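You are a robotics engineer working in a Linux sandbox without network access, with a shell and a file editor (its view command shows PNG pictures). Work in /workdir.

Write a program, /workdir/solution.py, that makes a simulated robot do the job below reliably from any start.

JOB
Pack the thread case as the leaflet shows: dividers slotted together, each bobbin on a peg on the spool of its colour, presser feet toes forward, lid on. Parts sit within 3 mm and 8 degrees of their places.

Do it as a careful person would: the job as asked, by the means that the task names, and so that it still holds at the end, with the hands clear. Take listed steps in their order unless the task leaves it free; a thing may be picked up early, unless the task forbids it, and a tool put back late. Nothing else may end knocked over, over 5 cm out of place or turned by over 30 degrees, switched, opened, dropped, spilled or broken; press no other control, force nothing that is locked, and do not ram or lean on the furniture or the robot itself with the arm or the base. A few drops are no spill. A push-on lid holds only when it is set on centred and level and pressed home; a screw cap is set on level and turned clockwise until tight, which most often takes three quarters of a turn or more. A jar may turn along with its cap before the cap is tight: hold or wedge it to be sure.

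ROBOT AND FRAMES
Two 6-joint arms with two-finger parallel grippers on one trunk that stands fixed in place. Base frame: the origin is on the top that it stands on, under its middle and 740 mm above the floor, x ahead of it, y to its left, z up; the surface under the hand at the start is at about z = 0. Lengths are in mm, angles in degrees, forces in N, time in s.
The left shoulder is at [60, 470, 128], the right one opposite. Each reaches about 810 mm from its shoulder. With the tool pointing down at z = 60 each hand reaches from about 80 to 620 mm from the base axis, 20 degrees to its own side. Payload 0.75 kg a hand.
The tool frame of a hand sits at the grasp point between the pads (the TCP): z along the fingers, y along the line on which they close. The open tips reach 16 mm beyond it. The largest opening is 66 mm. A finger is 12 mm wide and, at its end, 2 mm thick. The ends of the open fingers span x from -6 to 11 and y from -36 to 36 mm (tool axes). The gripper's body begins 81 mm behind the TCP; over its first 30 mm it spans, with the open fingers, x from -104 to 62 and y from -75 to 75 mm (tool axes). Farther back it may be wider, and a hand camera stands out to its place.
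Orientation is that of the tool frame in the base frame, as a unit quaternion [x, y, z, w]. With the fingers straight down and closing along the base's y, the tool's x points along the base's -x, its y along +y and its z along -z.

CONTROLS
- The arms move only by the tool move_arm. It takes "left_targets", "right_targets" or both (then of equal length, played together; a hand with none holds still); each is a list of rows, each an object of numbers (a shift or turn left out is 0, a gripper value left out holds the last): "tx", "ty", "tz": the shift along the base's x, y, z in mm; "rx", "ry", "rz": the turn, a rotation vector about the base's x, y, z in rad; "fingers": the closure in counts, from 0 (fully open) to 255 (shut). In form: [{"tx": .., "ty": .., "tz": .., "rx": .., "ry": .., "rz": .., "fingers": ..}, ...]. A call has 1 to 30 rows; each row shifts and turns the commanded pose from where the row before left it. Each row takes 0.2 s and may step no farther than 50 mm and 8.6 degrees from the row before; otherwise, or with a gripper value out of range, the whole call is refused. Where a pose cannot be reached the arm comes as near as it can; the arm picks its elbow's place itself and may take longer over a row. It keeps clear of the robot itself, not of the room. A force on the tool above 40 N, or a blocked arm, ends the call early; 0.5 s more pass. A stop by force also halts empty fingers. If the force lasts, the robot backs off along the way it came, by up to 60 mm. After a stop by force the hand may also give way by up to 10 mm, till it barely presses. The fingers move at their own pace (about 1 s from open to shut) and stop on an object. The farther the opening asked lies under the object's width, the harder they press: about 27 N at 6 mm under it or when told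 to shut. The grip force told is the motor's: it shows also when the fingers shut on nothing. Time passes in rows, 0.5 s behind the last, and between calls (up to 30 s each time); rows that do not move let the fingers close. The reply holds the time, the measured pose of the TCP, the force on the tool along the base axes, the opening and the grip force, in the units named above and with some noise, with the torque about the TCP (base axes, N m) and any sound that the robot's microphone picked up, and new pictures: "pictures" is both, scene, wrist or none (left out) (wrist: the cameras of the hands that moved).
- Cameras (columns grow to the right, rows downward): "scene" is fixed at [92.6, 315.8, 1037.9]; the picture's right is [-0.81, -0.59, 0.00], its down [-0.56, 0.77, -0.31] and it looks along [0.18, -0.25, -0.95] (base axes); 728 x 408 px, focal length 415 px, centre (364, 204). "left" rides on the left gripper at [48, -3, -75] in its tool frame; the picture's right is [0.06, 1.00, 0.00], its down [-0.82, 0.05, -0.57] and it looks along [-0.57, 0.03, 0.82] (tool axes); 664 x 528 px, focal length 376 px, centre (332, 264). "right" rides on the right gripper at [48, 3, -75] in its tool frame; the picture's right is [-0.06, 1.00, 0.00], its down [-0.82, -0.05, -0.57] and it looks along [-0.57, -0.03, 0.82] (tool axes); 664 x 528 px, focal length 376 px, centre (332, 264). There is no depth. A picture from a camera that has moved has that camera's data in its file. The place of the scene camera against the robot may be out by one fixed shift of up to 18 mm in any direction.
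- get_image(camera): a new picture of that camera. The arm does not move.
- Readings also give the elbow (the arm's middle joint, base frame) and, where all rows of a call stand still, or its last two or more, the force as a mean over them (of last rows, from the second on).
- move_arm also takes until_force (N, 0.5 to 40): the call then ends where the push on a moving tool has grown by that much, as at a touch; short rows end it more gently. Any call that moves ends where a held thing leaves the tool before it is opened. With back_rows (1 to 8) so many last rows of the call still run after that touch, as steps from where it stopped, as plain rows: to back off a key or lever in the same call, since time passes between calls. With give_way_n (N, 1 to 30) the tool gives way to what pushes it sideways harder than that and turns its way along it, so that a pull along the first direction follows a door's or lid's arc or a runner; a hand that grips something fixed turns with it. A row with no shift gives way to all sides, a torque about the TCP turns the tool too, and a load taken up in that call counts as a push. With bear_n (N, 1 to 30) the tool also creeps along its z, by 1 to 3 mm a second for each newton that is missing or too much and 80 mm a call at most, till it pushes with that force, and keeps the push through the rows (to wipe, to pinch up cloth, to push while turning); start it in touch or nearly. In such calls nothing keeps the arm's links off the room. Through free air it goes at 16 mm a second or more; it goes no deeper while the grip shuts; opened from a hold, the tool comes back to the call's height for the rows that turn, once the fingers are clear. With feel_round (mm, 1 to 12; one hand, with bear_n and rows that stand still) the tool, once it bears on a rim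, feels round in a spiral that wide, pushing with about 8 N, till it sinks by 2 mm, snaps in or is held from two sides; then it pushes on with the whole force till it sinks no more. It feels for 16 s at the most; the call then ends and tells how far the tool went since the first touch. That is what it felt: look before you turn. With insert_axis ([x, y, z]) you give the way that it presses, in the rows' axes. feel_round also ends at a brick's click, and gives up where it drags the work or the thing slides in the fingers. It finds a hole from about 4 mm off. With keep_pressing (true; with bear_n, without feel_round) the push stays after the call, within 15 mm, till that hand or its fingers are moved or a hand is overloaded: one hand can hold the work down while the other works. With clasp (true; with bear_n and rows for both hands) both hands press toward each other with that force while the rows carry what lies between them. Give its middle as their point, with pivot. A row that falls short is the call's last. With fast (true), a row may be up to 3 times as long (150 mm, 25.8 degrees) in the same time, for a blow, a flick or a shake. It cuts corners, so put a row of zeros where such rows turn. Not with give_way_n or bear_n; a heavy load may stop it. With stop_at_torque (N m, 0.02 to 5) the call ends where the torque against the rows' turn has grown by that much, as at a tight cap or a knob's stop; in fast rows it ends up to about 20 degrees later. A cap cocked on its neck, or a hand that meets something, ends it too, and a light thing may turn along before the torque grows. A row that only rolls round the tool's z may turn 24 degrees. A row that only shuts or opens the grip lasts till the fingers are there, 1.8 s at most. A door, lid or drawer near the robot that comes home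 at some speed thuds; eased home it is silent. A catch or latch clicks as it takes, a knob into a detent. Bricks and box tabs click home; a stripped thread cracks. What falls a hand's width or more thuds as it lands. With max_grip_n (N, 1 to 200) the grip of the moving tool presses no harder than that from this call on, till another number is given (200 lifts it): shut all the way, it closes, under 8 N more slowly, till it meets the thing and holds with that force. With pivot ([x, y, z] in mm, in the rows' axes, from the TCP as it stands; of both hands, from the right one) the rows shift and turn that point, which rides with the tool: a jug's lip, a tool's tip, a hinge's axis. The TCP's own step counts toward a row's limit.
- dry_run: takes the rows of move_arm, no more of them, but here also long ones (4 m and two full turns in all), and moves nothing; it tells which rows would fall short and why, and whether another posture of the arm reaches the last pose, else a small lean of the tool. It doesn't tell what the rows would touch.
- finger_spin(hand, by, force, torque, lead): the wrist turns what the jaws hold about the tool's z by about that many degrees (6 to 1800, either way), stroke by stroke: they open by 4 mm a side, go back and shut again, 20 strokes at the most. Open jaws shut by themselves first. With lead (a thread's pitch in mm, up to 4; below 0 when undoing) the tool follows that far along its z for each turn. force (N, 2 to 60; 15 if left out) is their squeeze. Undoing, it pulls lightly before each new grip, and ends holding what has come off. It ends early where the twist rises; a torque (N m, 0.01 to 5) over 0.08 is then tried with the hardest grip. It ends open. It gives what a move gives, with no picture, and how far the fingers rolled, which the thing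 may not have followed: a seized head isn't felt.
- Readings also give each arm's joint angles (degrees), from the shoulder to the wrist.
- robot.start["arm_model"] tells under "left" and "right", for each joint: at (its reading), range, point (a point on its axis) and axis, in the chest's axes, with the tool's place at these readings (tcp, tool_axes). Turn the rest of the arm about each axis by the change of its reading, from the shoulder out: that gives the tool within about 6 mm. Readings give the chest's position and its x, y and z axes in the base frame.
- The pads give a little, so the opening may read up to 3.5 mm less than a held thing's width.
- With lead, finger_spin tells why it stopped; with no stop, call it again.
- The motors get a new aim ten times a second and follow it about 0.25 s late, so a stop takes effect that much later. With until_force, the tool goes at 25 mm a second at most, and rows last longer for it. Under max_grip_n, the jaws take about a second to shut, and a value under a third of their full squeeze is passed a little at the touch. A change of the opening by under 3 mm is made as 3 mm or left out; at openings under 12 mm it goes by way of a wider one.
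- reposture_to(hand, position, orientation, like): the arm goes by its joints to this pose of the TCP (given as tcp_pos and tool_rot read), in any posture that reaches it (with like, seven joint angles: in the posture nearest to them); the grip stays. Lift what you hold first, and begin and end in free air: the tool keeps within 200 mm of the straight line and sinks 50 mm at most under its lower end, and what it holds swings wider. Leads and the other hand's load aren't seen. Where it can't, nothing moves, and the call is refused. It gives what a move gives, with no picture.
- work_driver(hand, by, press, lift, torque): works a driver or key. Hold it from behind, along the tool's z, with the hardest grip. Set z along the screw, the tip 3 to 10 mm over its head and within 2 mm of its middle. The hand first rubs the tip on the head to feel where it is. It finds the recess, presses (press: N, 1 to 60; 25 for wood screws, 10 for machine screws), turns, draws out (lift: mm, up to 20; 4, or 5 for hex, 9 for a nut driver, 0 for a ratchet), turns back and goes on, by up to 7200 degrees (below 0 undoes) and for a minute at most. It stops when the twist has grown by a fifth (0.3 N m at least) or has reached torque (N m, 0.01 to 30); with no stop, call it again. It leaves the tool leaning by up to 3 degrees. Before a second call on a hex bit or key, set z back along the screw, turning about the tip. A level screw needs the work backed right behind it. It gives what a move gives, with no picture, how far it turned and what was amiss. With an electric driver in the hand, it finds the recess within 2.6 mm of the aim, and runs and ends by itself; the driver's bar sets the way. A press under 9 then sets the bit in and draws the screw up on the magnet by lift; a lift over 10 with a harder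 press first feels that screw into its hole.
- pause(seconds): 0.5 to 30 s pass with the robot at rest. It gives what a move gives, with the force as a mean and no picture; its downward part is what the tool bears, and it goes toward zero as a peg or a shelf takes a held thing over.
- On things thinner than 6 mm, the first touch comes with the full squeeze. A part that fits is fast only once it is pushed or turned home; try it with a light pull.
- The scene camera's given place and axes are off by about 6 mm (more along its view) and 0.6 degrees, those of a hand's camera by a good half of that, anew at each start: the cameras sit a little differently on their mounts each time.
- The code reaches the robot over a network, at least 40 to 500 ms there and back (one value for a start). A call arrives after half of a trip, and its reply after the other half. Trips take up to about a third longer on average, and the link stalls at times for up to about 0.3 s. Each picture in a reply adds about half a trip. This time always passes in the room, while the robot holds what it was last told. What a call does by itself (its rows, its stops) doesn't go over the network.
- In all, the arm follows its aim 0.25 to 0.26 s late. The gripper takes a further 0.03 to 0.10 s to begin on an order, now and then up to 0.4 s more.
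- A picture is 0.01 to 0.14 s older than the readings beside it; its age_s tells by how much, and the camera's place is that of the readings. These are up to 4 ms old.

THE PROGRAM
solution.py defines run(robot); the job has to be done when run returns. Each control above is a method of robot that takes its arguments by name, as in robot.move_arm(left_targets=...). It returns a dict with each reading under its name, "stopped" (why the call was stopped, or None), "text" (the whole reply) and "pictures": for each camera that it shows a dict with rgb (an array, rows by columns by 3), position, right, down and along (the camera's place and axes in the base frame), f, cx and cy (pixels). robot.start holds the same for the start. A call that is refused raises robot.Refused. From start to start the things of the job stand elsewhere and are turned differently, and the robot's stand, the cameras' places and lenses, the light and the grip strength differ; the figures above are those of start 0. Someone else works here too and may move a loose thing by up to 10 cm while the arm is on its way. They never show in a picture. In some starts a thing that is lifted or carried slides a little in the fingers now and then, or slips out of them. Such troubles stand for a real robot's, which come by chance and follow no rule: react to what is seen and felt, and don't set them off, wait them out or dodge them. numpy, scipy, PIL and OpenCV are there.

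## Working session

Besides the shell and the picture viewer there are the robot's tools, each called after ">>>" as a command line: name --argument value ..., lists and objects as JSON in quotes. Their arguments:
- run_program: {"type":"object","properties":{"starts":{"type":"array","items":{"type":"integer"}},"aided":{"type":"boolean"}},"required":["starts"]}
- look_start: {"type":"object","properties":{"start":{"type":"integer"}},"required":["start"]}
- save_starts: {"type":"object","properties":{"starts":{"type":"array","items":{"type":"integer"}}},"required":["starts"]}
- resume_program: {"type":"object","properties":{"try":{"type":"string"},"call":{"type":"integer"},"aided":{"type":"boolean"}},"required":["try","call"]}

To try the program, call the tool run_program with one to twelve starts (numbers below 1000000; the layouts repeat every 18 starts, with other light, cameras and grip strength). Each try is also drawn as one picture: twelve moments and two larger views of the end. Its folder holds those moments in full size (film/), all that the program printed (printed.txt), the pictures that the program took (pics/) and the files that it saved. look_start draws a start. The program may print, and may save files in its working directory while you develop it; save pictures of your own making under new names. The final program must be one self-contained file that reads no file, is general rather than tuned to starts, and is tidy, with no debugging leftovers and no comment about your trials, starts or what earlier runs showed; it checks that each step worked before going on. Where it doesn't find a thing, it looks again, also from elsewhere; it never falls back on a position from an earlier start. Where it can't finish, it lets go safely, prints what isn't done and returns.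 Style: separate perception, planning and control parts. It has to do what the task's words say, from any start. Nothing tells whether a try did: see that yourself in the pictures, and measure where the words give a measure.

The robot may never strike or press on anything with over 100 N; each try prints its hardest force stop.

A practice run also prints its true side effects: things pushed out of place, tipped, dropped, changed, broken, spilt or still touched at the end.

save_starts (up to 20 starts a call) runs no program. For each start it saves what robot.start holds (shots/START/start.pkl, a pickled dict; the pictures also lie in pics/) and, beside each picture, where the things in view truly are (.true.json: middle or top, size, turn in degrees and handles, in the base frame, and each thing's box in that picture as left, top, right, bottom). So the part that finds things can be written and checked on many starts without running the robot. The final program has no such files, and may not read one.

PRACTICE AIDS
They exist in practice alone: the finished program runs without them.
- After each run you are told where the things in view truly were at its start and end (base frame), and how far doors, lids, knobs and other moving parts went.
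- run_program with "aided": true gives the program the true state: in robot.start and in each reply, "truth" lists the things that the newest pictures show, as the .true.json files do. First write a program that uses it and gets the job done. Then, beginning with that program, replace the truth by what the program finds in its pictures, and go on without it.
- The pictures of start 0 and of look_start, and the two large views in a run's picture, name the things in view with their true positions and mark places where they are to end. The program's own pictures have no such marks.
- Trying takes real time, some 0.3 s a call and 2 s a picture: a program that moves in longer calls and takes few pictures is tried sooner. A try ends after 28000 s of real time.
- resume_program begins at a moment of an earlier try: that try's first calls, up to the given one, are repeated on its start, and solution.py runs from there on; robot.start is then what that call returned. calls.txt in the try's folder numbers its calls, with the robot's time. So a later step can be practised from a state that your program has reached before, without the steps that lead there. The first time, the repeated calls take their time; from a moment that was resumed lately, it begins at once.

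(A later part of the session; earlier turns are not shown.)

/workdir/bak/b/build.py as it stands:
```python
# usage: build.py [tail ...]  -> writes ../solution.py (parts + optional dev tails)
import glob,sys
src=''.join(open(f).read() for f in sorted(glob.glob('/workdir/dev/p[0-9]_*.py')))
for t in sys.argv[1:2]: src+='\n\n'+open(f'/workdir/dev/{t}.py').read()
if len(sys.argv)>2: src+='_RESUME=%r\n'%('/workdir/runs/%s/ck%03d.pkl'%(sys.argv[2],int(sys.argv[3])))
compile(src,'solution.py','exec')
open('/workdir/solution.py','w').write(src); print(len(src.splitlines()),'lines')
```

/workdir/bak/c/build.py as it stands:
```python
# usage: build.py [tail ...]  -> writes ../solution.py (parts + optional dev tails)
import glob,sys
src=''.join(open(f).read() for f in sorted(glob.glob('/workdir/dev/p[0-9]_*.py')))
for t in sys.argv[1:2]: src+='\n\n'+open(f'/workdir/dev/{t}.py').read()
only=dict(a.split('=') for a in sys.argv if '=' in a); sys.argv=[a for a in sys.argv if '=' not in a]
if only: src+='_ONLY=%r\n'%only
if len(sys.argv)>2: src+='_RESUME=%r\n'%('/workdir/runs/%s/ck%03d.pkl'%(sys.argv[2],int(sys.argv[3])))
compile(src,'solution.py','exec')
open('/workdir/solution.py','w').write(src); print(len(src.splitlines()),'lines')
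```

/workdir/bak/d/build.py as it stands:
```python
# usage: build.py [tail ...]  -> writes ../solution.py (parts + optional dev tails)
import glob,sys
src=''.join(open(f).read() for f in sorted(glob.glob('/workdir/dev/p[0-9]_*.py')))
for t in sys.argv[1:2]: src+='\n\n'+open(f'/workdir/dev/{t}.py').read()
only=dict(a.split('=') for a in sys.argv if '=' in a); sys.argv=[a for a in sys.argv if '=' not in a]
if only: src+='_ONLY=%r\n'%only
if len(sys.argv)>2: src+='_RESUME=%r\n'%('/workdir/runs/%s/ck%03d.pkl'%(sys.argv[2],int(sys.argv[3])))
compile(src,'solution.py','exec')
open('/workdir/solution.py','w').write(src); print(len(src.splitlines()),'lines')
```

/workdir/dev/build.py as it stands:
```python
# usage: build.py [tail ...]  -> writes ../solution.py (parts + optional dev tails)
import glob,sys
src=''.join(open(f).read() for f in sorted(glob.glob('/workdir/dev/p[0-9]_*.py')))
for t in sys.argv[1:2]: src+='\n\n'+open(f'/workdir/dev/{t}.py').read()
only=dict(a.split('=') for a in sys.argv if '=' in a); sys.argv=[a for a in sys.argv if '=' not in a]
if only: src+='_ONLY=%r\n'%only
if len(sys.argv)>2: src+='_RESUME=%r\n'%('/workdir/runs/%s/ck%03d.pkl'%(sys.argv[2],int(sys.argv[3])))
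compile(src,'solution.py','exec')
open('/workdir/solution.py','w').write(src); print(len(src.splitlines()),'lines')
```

>>> run_program --starts '[203,208,209,211,214,215,212,213,202]' --aided true

```text
start 203: the program ran to its end; ended at 388 s after 156 calls; force stops 0; side effects: none; picture: runs/038_start203/film.png
truly, at the start (base frame, mm): thread case middle [343.0, 54.0, 15.0], turned 89.0 degrees; long divider middle [447.0, 426.0, 22.0], turned -78.0 degrees; short divider middle [368.0, 409.0, 22.0], turned -78.0 degrees; short divider middle [408.0, 418.0, 22.0], turned -78.0 degrees; red spool middle [138.0, 174.0, 29.0], turned -67.0 degrees; bobbin peg middle [447.0, 130.0, 10.0], turned 50.0 degrees; red bobbin middle [268.0, 308.0, 30.0], turned -95.0 degrees; teal spool middle [361.0, 218.0, 29.0], turned -105.0 degrees; bobbin peg middle [239.0, 50.0, 19.0], turned -71.0 degrees; teal bobbin middle [279.0, 424.0, 30.0], turned -95.0 degrees; purple spool middle [458.0, 234.0, 29.0], turned -20.0 degrees; bobbin peg middle [450.0, -31.0, 19.0], turned -10.0 degrees; purple bobbin middle [273.0, 366.0, 30.0], turned -95.0 degrees; foot block middle [100.0, -187.0, 19.0], turned -144.0 degrees; gold presser foot middle [256.0, -168.0, 19.0], turned -179.0 degrees; white presser foot middle [199.0, -185.0, 19.0], turned 94.0 degrees
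truly, at the end (base frame, mm): thread case middle [343.0, 54.0, 15.0], turned 89.0 degrees; long divider middle [447.0, 426.0, 22.0], turned -78.0 degrees; short divider middle [368.0, 409.0, 22.0], turned -78.0 degrees; short divider middle [408.0, 418.0, 22.0], turned -78.0 degrees; red spool middle [138.0, 174.0, 29.0], turned -67.0 degrees; bobbin peg middle [447.0, 130.0, 10.0], turned 50.0 degrees; red bobbin middle [268.0, 308.0, 30.0], turned -95.0 degrees; teal spool middle [361.0, 218.0, 29.0], turned -105.0 degrees; bobbin peg middle [239.0, 50.0, 19.0], turned -71.0 degrees; teal bobbin middle [279.0, 424.0, 30.0], turned -95.0 degrees; purple spool middle [458.0, 234.0, 29.0], turned -20.0 degrees; bobbin peg middle [450.0, -31.0, 19.0], turned -10.0 degrees; purple bobbin middle [273.0, 366.0, 30.0], turned -95.0 degrees; foot block middle [371.0, 53.0, 25.0], turned -89.0 degrees; gold presser foot middle [372.0, 34.0, 53.0], turned 89.0 degrees; white presser foot middle [371.0, 53.0, 53.0], turned 91.0 degrees
156 Not in place: long divider, short divider, short divider, red spool, teal spool, purple spool, peg, peg, peg,

start 208: the program ran to its end; ended at 378 s after 161 calls; force stops 0; side effects: none; picture: runs/038_start208/film.png
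truly, at the start (base frame, mm): thread case middle [238.0, -37.0, 15.0], turned 62.0 degrees; long divider middle [507.0, 231.0, 22.0], turned -89.0 degrees; short divider middle [427.0, 229.0, 22.0], turned -89.0 degrees; short divider middle [467.0, 230.0, 22.0], turned -89.0 degrees; red spool middle [455.0, 339.0, 29.0], turned -13.0 degrees; bobbin peg middle [693.0, 205.0, 19.0], turned -127.0 degrees; red bobbin middle [260.0, 144.0, 30.0], turned -91.0 degrees; teal spool middle [277.0, 382.0, 29.0], turned 17.0 degrees; bobbin peg middle [454.0, 75.0, 19.0], turned -90.0 degrees; teal bobbin middle [262.0, 260.0, 30.0], turned -91.0 degrees; purple spool middle [164.0, 194.0, 29.0], turned 74.0 degrees; bobbin peg middle [378.0, 205.0, 19.0], turned -4.0 degrees; purple bobbin middle [261.0, 202.0, 30.0], turned -91.0 degrees; foot block middle [230.0, -403.0, 19.0], turned -15.0 degrees; gold presser foot middle [559.0, -305.0, 19.0], turned -151.0 degrees; white presser foot middle [341.0, -365.0, 19.0], turned 68.0 degrees
truly, at the end (base frame, mm): thread case middle [238.0, -36.0, 15.0], turned 62.0 degrees; long divider middle [507.0, 231.0, 22.0], turned -89.0 degrees; short divider middle [427.0, 229.0, 22.0], turned -89.0 degrees; short divider middle [467.0, 230.0, 22.0], turned -89.0 degrees; red spool middle [455.0, 339.0, 29.0], turned -13.0 degrees; bobbin peg middle [693.0, 205.0, 19.0], turned -127.0 degrees; red bobbin middle [260.0, 144.0, 30.0], turned -91.0 degrees; teal spool middle [277.0, 382.0, 29.0], turned 17.0 degrees; bobbin peg middle [454.0, 75.0, 19.0], turned -90.0 degrees; teal bobbin middle [262.0, 260.0, 30.0], turned -91.0 degrees; purple spool middle [164.0, 194.0, 29.0], turned 74.0 degrees; bobbin peg middle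 [378.0, 205.0, 19.0], turned -4.0 degrees; purple bobbin middle [261.0, 202.0, 30.0], turned -91.0 degrees; foot block middle [263.0, -49.0, 25.0], turned 62.0 degrees; gold presser foot middle [254.0, -66.0, 53.0], turned 62.0 degrees; white presser foot middle [263.0, -50.0, 53.0], turned 62.0 degrees
161 Not in place: long divider, short divider, short divider, red spool, teal spool, purple spool, peg, peg, peg,

start 209: the program ran to its end; ended at 397 s after 200 calls; force stops 0; side effects: none; picture: runs/038_start209/film.png
truly, at the start (base frame, mm): thread case middle [235.0, -126.0, 15.0], turned -7.0 degrees; long divider middle [436.0, 226.0, 22.0], turned -96.0 degrees; short divider middle [356.0, 234.0, 22.0], turned -96.0 degrees; short divider middle [396.0, 230.0, 22.0], turned -96.0 degrees; red spool middle [444.0, 379.0, 29.0], turned -137.0 degrees; bobbin peg middle [266.0, 249.0, 19.0], turned -168.0 degrees; red bobbin middle [203.0, 143.0, 30.0], turned -72.0 degrees; teal spool middle [211.0, 15.0, 29.0], turned -171.0 degrees; bobbin peg middle [297.0, 44.0, 19.0], turned 119.0 degrees; teal bobbin middle [168.0, 253.0, 30.0], turned -72.0 degrees; purple spool middle [362.0, 28.0, 29.0], turned -30.0 degrees; bobbin peg middle [427.0, 67.0, 19.0], turned 137.0 degrees; purple bobbin middle [185.0, 198.0, 30.0], turned -72.0 degrees; foot block middle [229.0, -343.0, 19.0], turned 98.0 degrees; gold presser foot middle [200.0, -443.0, 19.0], turned 113.0 degrees; white presser foot middle [127.0, -270.0, 19.0], turned 106.0 degrees
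truly, at the end (base frame, mm): thread case middle [235.0, -126.0, 15.0], turned -7.0 degrees; long divider middle [436.0, 226.0, 22.0], turned -96.0 degrees; short divider middle [356.0, 234.0, 22.0], turned -96.0 degrees; short divider middle [396.0, 230.0, 22.0], turned -96.0 degrees; red spool middle [444.0, 379.0, 29.0], turned -137.0 degrees; bobbin peg middle [266.0, 249.0, 19.0], turned -168.0 degrees; red bobbin middle [203.0, 143.0, 30.0], turned -72.0 degrees; teal spool middle [211.0, 15.0, 29.0], turned -171.0 degrees; bobbin peg middle [297.0, 44.0, 19.0], turned 119.0 degrees; teal bobbin middle [168.0, 253.0, 30.0], turned -72.0 degrees; purple spool middle [362.0, 28.0, 29.0], turned -30.0 degrees; bobbin peg middle [427.0, 67.0, 19.0], turned 137.0 degrees; purple bobbin middle [185.0, 198.0, 30.0], turned -72.0 degrees; foot block middle [232.0, -153.0, 25.0], turned 172.0 degrees; gold presser foot middle [213.0, -150.0, 53.0], turned -8.0 degrees; white presser foot middle [231.0, -154.0, 53.0], turned -8.0 degrees
200 Not in place: long divider, short divider, short divider, red spool, teal spool, purple spool, peg, peg, peg,

start 211: the program ran to its end; ended at 521 s after 210 calls; force stops 0; side effects: none; picture: runs/038_start211/film.png
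truly, at the start (base frame, mm): thread case middle [276.0, 51.0, 15.0], turned -29.0 degrees; long divider middle [455.0, 338.0, 22.0], turned -119.0 degrees; short divider middle [385.0, 377.0, 22.0], turned -119.0 degrees; short divider middle [420.0, 358.0, 22.0], turned -119.0 degrees; red spool middle [486.0, 200.0, 29.0], turned -64.0 degrees; bobbin peg middle [419.0, 127.0, 10.0], turned -90.0 degrees; red bobbin middle [292.0, 233.0, 30.0], turned -87.0 degrees; teal spool middle [585.0, 360.0, 29.0], turned -177.0 degrees; bobbin peg middle [387.0, -94.0, 19.0], turned 143.0 degrees; teal bobbin middle [285.0, 348.0, 30.0], turned -87.0 degrees; purple spool middle [99.0, 322.0, 29.0], turned -116.0 degrees; bobbin peg middle [442.0, -70.0, 19.0], turned -141.0 degrees; purple bobbin middle [288.0, 290.0, 30.0], turned -87.0 degrees; foot block middle [174.0, -301.0, 19.0], turned -119.0 degrees; gold presser foot middle [198.0, -147.0, 19.0], turned -110.0 degrees; white presser foot middle [358.0, -146.0, 19.0], turned -83.0 degrees
truly, at the end (base frame, mm): thread case middle [276.0, 51.0, 15.0], turned -29.0 degrees; long divider middle [455.0, 338.0, 22.0], turned -119.0 degrees; short divider middle [385.0, 377.0, 22.0], turned -119.0 degrees; short divider middle [420.0, 358.0, 22.0], turned -119.0 degrees; red spool middle [486.0, 200.0, 29.0], turned -64.0 degrees; bobbin peg middle [419.0, 127.0, 10.0], turned -90.0 degrees; red bobbin middle [292.0, 233.0, 30.0], turned -87.0 degrees; teal spool middle [585.0, 360.0, 29.0], turned -177.0 degrees; bobbin peg middle [387.0, -94.0, 19.0], turned 143.0 degrees; teal bobbin middle [285.0, 348.0, 30.0], turned -87.0 degrees; purple spool middle [99.0, 322.0, 29.0], turned -116.0 degrees; bobbin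 peg middle [442.0, -70.0, 19.0], turned -141.0 degrees; purple bobbin middle [288.0, 290.0, 30.0], turned -87.0 degrees; foot block middle [262.0, 28.0, 25.0], turned -28.0 degrees; gold presser foot middle [246.0, 36.0, 53.0], turned -28.0 degrees; white presser foot middle [262.0, 27.0, 53.0], turned -28.0 degrees
100 the gold foot does not go home
210 Not in place: long divider, short divider, short divider, red spool, teal spool, purple spool, peg, peg, peg,

start 214: the program ran to its end; ended at 420 s after 167 calls; force stops 0; side effects: none; picture: runs/038_start214/film.png
truly, at the start (base frame, mm): thread case middle [308.0, 84.0, 15.0], turned -79.0 degrees; long divider middle [525.0, 344.0, 22.0], turned -93.0 degrees; short divider middle [445.0, 349.0, 22.0], turned -93.0 degrees; short divider middle [485.0, 346.0, 22.0], turned -93.0 degrees; red spool middle [262.0, 507.0, 29.0], turned 32.0 degrees; bobbin peg middle [151.0, 109.0, 19.0], turned -156.0 degrees; red bobbin middle [220.0, 268.0, 30.0], turned -101.0 degrees; teal spool middle [380.0, 255.0, 29.0], turned -175.0 degrees; bobbin peg middle [274.0, -168.0, 19.0], turned -82.0 degrees; teal bobbin middle [241.0, 382.0, 30.0], turned -101.0 degrees; purple spool middle [64.0, 218.0, 29.0], turned -6.0 degrees; bobbin peg middle [221.0, -127.0, 19.0], turned 76.0 degrees; purple bobbin middle [231.0, 325.0, 30.0], turned -101.0 degrees; foot block middle [204.0, -224.0, 19.0], turned -92.0 degrees; gold presser foot middle [281.0, -322.0, 19.0], turned 162.0 degrees; white presser foot middle [227.0, -327.0, 19.0], turned -31.0 degrees
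truly, at the end (base frame, mm): thread case middle [308.0, 84.0, 15.0], turned -79.0 degrees; long divider middle [525.0, 344.0, 22.0], turned -93.0 degrees; short divider middle [445.0, 349.0, 22.0], turned -93.0 degrees; short divider middle [485.0, 346.0, 22.0], turned -93.0 degrees; red spool middle [262.0, 507.0, 29.0], turned 32.0 degrees; bobbin peg middle [151.0, 109.0, 19.0], turned -156.0 degrees; red bobbin middle [220.0, 268.0, 30.0], turned -101.0 degrees; teal spool middle [380.0, 255.0, 29.0], turned -175.0 degrees; bobbin peg middle [274.0, -168.0, 19.0], turned -82.0 degrees; teal bobbin middle [241.0, 382.0, 30.0], turned -101.0 degrees; purple spool middle [64.0, 218.0, 29.0], turned -6.0 degrees; bobbin peg middle [221.0, -127.0, 19.0], turned 76.0 degrees; purple bobbin middle [231.0, 325.0, 30.0], turned -101.0 degrees; foot block middle [280.0, 80.0, 25.0], turned 101.0 degrees; gold presser foot middle [277.0, 98.0, 53.0], turned -80.0 degrees; white presser foot middle [280.0, 80.0, 53.0], turned -79.0 degrees
167 Not in place: long divider, short divider, short divider, red spool, teal spool, purple spool, peg, peg, peg,

start 215: the program ran to its end; ended at 772 s after 208 calls; force stops 0; side effects: none; picture: runs/038_start215/film.png
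truly, at the start (base frame, mm): thread case middle [263.0, 13.0, 15.0], turned 90.0 degrees; long divider middle [428.0, 296.0, 22.0], turned -102.0 degrees; short divider middle [350.0, 313.0, 22.0], turned -102.0 degrees; short divider middle [389.0, 305.0, 22.0], turned -102.0 degrees; red spool middle [158.0, 253.0, 29.0], turned 4.0 degrees; bobbin peg middle [63.0, 145.0, 19.0], turned -8.0 degrees; red bobbin middle [259.0, 211.0, 30.0], turned -76.0 degrees; teal spool middle [318.0, 454.0, 29.0], turned 59.0 degrees; bobbin peg middle [285.0, -137.0, 19.0], turned -73.0 degrees; teal bobbin middle [232.0, 324.0, 30.0], turned -76.0 degrees; purple spool middle [564.0, 311.0, 29.0], turned 135.0 degrees; bobbin peg middle [456.0, 144.0, 19.0], turned 36.0 degrees; purple bobbin middle [246.0, 267.0, 30.0], turned -76.0 degrees; foot block middle [76.0, -310.0, 19.0], turned 69.0 degrees; gold presser foot middle [148.0, -112.0, 19.0], turned -135.0 degrees; white presser foot middle [288.0, -251.0, 19.0], turned -110.0 degrees
truly, at the end (base frame, mm): thread case middle [263.0, 13.0, 15.0], turned 90.0 degrees; long divider middle [428.0, 296.0, 22.0], turned -102.0 degrees; short divider middle [350.0, 313.0, 22.0], turned -102.0 degrees; short divider middle [389.0, 305.0, 22.0], turned -102.0 degrees; red spool middle [158.0, 253.0, 29.0], turned 4.0 degrees; bobbin peg middle [63.0, 145.0, 19.0], turned -8.0 degrees; red bobbin middle [259.0, 211.0, 30.0], turned -76.0 degrees; teal spool middle [318.0, 454.0, 29.0], turned 59.0 degrees; bobbin peg middle [285.0, -137.0, 19.0], turned -73.0 degrees; teal bobbin middle [232.0, 324.0, 30.0], turned -76.0 degrees; purple spool middle [564.0, 311.0, 29.0], turned 135.0 degrees; bobbin peg middle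 [456.0, 144.0, 19.0], turned 36.0 degrees; purple bobbin middle [246.0, 267.0, 30.0], turned -76.0 degrees; foot block middle [291.0, 13.0, 25.0], turned -89.0 degrees; gold presser foot middle [292.0, -6.0, 53.0], turned 91.0 degrees; white presser foot middle [292.0, 14.0, 53.0], turned 91.0 degrees
88 the gold foot is not to be found
208 Not in place: long divider, short divider, short divider, red spool, teal spool, purple spool, peg, peg, peg,

start 212: the program ran to its end; ended at 802 s after 352 calls; force stops 0; side effects: none; picture: runs/038_start212/film.png
truly, at the start (base frame, mm): thread case middle [264.0, 16.0, 15.0], turned 2.0 degrees; long divider middle [517.0, 321.0, 22.0], turned -91.0 degrees; short divider middle [437.0, 322.0, 22.0], turned -91.0 degrees; short divider middle [477.0, 322.0, 22.0], turned -91.0 degrees; red spool middle [312.0, 505.0, 29.0], turned -23.0 degrees; bobbin peg middle [67.0, 131.0, 19.0], turned 69.0 degrees; red bobbin middle [346.0, 247.0, 30.0], turned -76.0 degrees; teal spool middle [460.0, 158.0, 29.0], turned -144.0 degrees; bobbin peg middle [413.0, 64.0, 10.0], turned 83.0 degrees; teal bobbin middle [317.0, 360.0, 30.0], turned -76.0 degrees; purple spool middle [402.0, 495.0, 29.0], turned 50.0 degrees; bobbin peg middle [195.0, 143.0, 19.0], turned 151.0 degrees; purple bobbin middle [332.0, 304.0, 30.0], turned -76.0 degrees; foot block middle [256.0, -338.0, 19.0], turned 110.0 degrees; gold presser foot middle [154.0, -378.0, 19.0], turned -91.0 degrees; white presser foot middle [167.0, -242.0, 19.0], turned -47.0 degrees
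truly, at the end (base frame, mm): thread case middle [264.0, 16.0, 15.0], turned 2.0 degrees; long divider middle [517.0, 321.0, 22.0], turned -91.0 degrees; short divider middle [437.0, 322.0, 22.0], turned -91.0 degrees; short divider middle [477.0, 322.0, 22.0], turned -91.0 degrees; red spool middle [195.0, 44.0, 35.0], turned -95.0 degrees; red bobbin middle [195.0, 44.0, 79.0], turned 46.0 degrees; teal spool middle [262.0, 47.0, 35.0], turned -171.0 degrees; teal bobbin middle [262.0, 47.0, 79.0], turned -80.0 degrees; purple spool middle [329.0, 50.0, 35.0], turned -8.0 degrees; bobbin peg middle [330.0, 50.0, 67.0], turned 133.0 degrees; purple bobbin middle [330.0, 50.0, 79.0], turned -12.0 degrees; foot block middle [256.0, -338.0, 19.0], turned 110.0 degrees; gold presser foot middle [154.0, -378.0, 19.0], turned -91.0 degrees; white presser foot middle [167.0, -242.0, 19.0], turned -47.0 degrees; black presser foot middle [233.0, -124.0, 19.0], turned -88.0 degrees; oil bottle middle [249.0, -203.0, 39.0], turned -122.0 degrees
238 no way to take the red bobbin to its place
277 no way to take the teal bobbin to its place
319 the purple bobbin is not where it was
352 Not in place: long divider, short divider, short divider, foot block, oil bottle, pin tin, gold foot, white fo

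start 213: the program ran to its end; ended at 536 s after 152 calls; force stops 0; side effects: none; picture: runs/038_start213/film.png
truly, at the start (base frame, mm): thread case middle [348.0, -50.0, 15.0], turned -90.0 degrees; long divider middle [493.0, 253.0, 22.0], turned -87.0 degrees; short divider middle [413.0, 249.0, 22.0], turned -87.0 degrees; short divider middle [453.0, 251.0, 22.0], turned -87.0 degrees; red spool middle [144.0, -32.0, 29.0], turned 54.0 degrees; bobbin peg middle [366.0, -230.0, 19.0], turned -52.0 degrees; red bobbin middle [160.0, 144.0, 30.0], turned -99.0 degrees; teal spool middle [335.0, 192.0, 29.0], turned -118.0 degrees; bobbin peg middle [422.0, 125.0, 19.0], turned -132.0 degrees; teal bobbin middle [178.0, 258.0, 30.0], turned -99.0 degrees; purple spool middle [319.0, 295.0, 29.0], turned 55.0 degrees; bobbin peg middle [492.0, -184.0, 19.0], turned 74.0 degrees; purple bobbin middle [169.0, 201.0, 30.0], turned -99.0 degrees; foot block middle [269.0, -389.0, 19.0], turned 137.0 degrees; gold presser foot middle [310.0, -269.0, 19.0], turned 110.0 degrees; white presser foot middle [354.0, -184.0, 19.0], turned -105.0 degrees
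truly, at the end (base frame, mm): thread case middle [348.0, -50.0, 15.0], turned -90.0 degrees; long divider middle [493.0, 253.0, 22.0], turned -87.0 degrees; short divider middle [413.0, 249.0, 22.0], turned -87.0 degrees; short divider middle [453.0, 251.0, 22.0], turned -87.0 degrees; red spool middle [378.0, 17.0, 35.0], turned 10.0 degrees; bobbin peg middle [366.0, -230.0, 19.0], turned -52.0 degrees; red bobbin middle [160.0, 144.0, 30.0], turned -99.0 degrees; teal spool middle [379.0, -49.0, 35.0], turned -176.0 degrees; bobbin peg middle [422.0, 125.0, 19.0], turned -132.0 degrees; teal bobbin middle [178.0, 258.0, 30.0], turned -99.0 degrees; purple spool middle [378.0, -118.0, 35.0], turned 100.0 degrees; bobbin peg middle [532.0, -201.0, 11.0], turned -156.0 degrees; purple bobbin middle [169.0, 201.0, 30.0], turned -99.0 degrees; foot block middle [269.0, -389.0, 19.0], turned 137.0 degrees; gold presser foot middle [310.0, -269.0, 19.0], turned 110.0 degrees; white presser foot middle [354.0, -184.0, 19.0], turned -105.0 degrees
119 the peg is not to be found
125 no way to take the peg to its place
130 no finger gets behind the peg
151 the peg could not be put in its place
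152 Not in place: long divider, short divider, short divider, peg, peg, peg, red bobbin, teal bobbin, purple bobbi

start 202: the program ran to its end; ended at 979 s after 276 calls; force stops 0; side effects: none; picture: runs/038_start202/film.png
truly, at the start (base frame, mm): thread case middle [240.0, -12.0, 15.0], turned -8.0 degrees; long divider middle [446.0, 199.0, 22.0], turned -97.0 degrees; short divider middle [366.0, 209.0, 22.0], turned -97.0 degrees; short divider middle [406.0, 204.0, 22.0], turned -97.0 degrees; red spool middle [191.0, 367.0, 29.0], turned 121.0 degrees; bobbin peg middle [344.0, -202.0, 19.0], turned -120.0 degrees; red bobbin middle [257.0, 161.0, 30.0], turned -101.0 degrees; teal spool middle [347.0, -141.0, 29.0], turned 11.0 degrees; bobbin peg middle [401.0, -4.0, 19.0], turned 40.0 degrees; teal bobbin middle [279.0, 274.0, 30.0], turned -101.0 degrees; purple spool middle [184.0, 164.0, 29.0], turned -175.0 degrees; bobbin peg middle [168.0, -144.0, 19.0], turned -151.0 degrees; purple bobbin middle [268.0, 218.0, 30.0], turned -101.0 degrees; foot block middle [257.0, -287.0, 19.0], turned -76.0 degrees; gold presser foot middle [393.0, -85.0, 19.0], turned -126.0 degrees; white presser foot middle [83.0, -169.0, 19.0], turned -147.0 degrees
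truly, at the end (base frame, mm): thread case middle [240.0, -12.0, 15.0], turned -8.0 degrees; long divider middle [446.0, 199.0, 22.0], turned -97.0 degrees; short divider middle [366.0, 209.0, 22.0], turned -97.0 degrees; short divider middle [406.0, 204.0, 22.0], turned -97.0 degrees; red spool middle [178.0, 29.0, 35.0], turned 81.0 degrees; bobbin peg middle [245.0, 19.0, 67.0], turned -13.0 degrees; red bobbin middle [257.0, 161.0, 30.0], turned -101.0 degrees; teal spool middle [245.0, 19.0, 35.0], turned 32.0 degrees; bobbin peg middle [178.0, 29.0, 67.0], turned 176.0 degrees; teal bobbin middle [279.0, 274.0, 30.0], turned -101.0 degrees; purple spool middle [311.0, 10.0, 35.0], turned -168.0 degrees; bobbin peg middle [189.0, -2.0, 17.0], turned -103.0 degrees; purple bobbin middle [268.0, 218.0, 30.0], turned -101.0 degrees; foot block middle [257.0, -287.0, 19.0], turned -76.0 degrees; gold presser foot middle [393.0, -85.0, 19.0], turned -126.0 degrees; white presser foot middle [83.0, -169.0, 19.0], turned -147.0 degrees
33 the left arm stopped: stopped in row 5 (left hand): the held thing left the tool; the commanded pose is now th
198 the peg is not to be found
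257 no way to take the peg to its place
275 the peg could not be put in its place
276 Not in place: long divider, short divider, short divider, peg, red bobbin, teal bobbin, purple bobbin, foot bl
```

```bash
cd /workdir/dev; python build.py;  F="g miss\| m \|settle\|true-est\|opening\|picked"; ./lg 038_start213 85 135 | grep -v "$F" | cut -c1-120 | head -24; echo; ./lg 038_start202 25 40 | grep -v "$F"| cut -c1-120; ./lg 038_start202 160 262 | grep -v "$F" | cut -c1-120| head -22; python show.py 038_start213 1 121 130
```

```text
2571 lines
85 PICK peg right cost 1.9 [491.5 -180.4 -1.2] grip [0 0 23.7] 0 lean 8 to teal spool
94 FAULT drop peg 1
94 !! 
97 find peg 1 00 []
98 find peg 2 .43 [(.43, 513, -177, 90), (.14, 511, -178, 120)]
99 find peg 1 00 [(.46, 514, -177, 90), (.24, 511, -179, 120), (.24, 547, -175, 66)]
99 find peg 2 00 []
100 find peg 3 00 []
102 find peg 4 00 [(09, 58, -17, 66), (-.14, 415, -516, 66), (-.15, 404, -526, 120)]
106 find peg 8 00 [(-.14, 415, -516, 66), (-.15, 404, -526, 120), (-.15, 415, -517, 66)]
111 find peg 12 00 [(-.21, 512, -560, 90)]
115 find peg 15 00 [(-.21, 512, -560, 90)]
119 find peg 18 00 []
119 !! the peg is not to be found
120 find peg 1 .40 [(.4, 513, -180, 90), (.21, 512, -175, 120)]
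121 find peg 1 .61 [(.61, 512, -177, 90), (.43, 519, -180, 66), (.34, 525, -170, 0)]
125 !! no way to take the peg to its place
129 find peg 1 .67 [(.67, 508, -198, 90), (.45, 511, -199, 66), (.32, 522, -195, 0)]
130 find peg 1 .65 [(.65, 515, -199, 66), (.49, 551, -192, 120), (.47, 511, -197, 90)]
130 !! no finger gets behind the peg
132 find peg 1 .75 [(.75, 514, -200, 66), (.6, 508, -198, 90), (.43, 548, -193, 120)]
133 find peg 1 .67 [(.67, 514, -200, 66), (.45, 511, -196, 90), (.42, 551, -193, 120)]
133 !! no finger gets behind the peg
135 find peg 1 .66 [(.66, 514, -200, 66), (.6, 548, -197, 90), (.36, 547, -194, 120)]

26 PICK red spool left cost .1 [182.0 367.5 -.1] grip [0 0 38.0] 0 lean 8 to case
33 STOPPED stopped in row 5 (left hand): the held thing left the tool; the commanded pose is now the measured one
33 !! the left arm stopped: stopped in row 5 (left hand): the held thing left the tool; the commanded pose is now the me
37 find red spool 1 .98 [(.98, 183, 369, 0)]
38 find red spool 1 1.04 [(1.04, 179, 368, 0)]
38 PICK red spool left cost .1 [180.8 367.7 1.2] grip [0 0 38.0] 0 lean 8 to case
166 put off [.2 -.2 0 0 0]
167 PICK peg right cost .6 [161.4 -145.6 -.1] grip [0 0 23.7] 0 lean 0 to purple spool
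174 FAULT drop peg 8
174 !! 
177 find peg 1 00 []
178 find peg 2 00 []
179 find peg 3 00 [(08, -48, 344, 120), (-.12, -36, 342, 90), (-.13, -50, 304, 66)]
181 find peg 4 00 [(08, 485, -534, 66), (09, 389, -567, 90), (-.1, 373, -535, 66)]
185 find peg 8 00 [(08, 485, -534, 66), (09, 389, -567, 90), (-.1, 373, -535, 66)]
190 find peg 12 00 [(09, 373, -535, 66), (-.11, 399, -563, 120), (-.11, 385, -569, 90)]
194 find peg 15 00 [(09, 373, -535, 66), (-.11, 399, -563, 120), (-.11, 385, -569, 90)]
198 find peg 18 00 [(09, 373, -535, 66), (-.11, 399, -563, 120), (-.11, 385, -569, 90)]
198 !! the peg is not to be found
199 find peg 1 00 []
200 find peg 2 00 []
201 find peg 3 00 [(.12, -35, 342, 90), (.12, -51, 346, 120), (09, -54, 309, 66)]
203 find peg 4 00 [(.2, 486, -533, 66), (.19, 504, -564, 90), (.18, 374, -535, 66)]
207 find peg 8 00 [(.2, 486, -533, 66), (.19, 504, -564, 90), (.18, 374, -535, 66)]
212 find peg 12 00 [(.1, 377, -534, 66), (09, 395, -565, 90)]
216 find peg 15 00 [(.1, 377, -534, 66), (09, 395, -565, 90)]
220 find peg 18 00 [(.1, 377, -534, 66), (09, 395, -565, 90)]
220 !! the peg is not to be found
```

View /workdir/v/a.png

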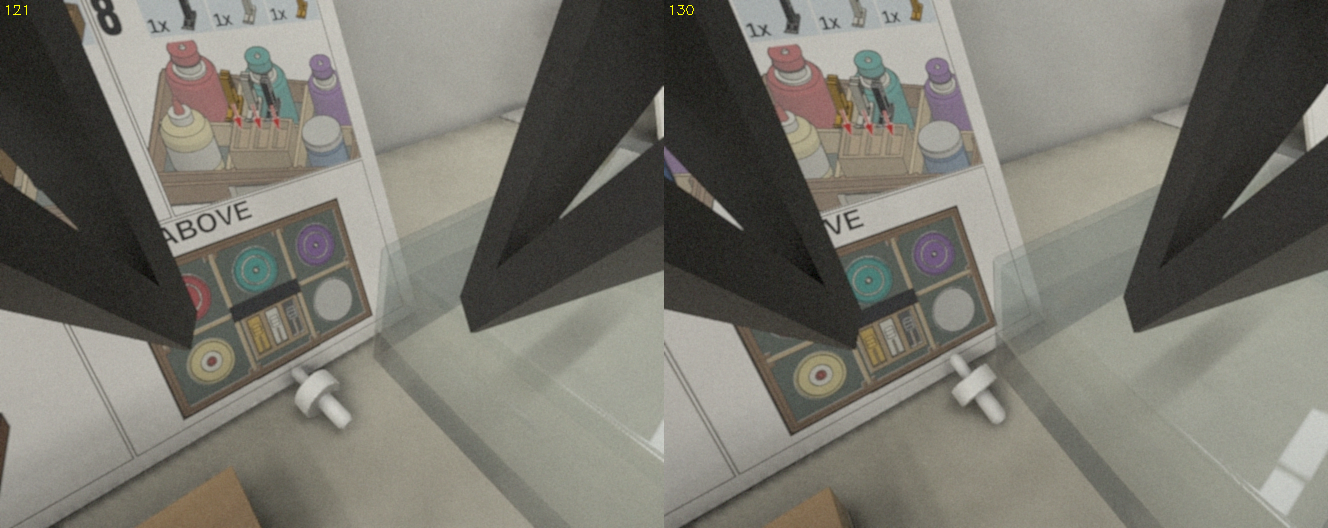

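```bash
cd /workdir/dev; python build.py; cp ../solution.py ../bak/l/; grep -c "truth\|pickle\|_log" ../solution.py; awk 'length>128' ../solution.py | wc -l
```

```text
2571 lines
0
0
```

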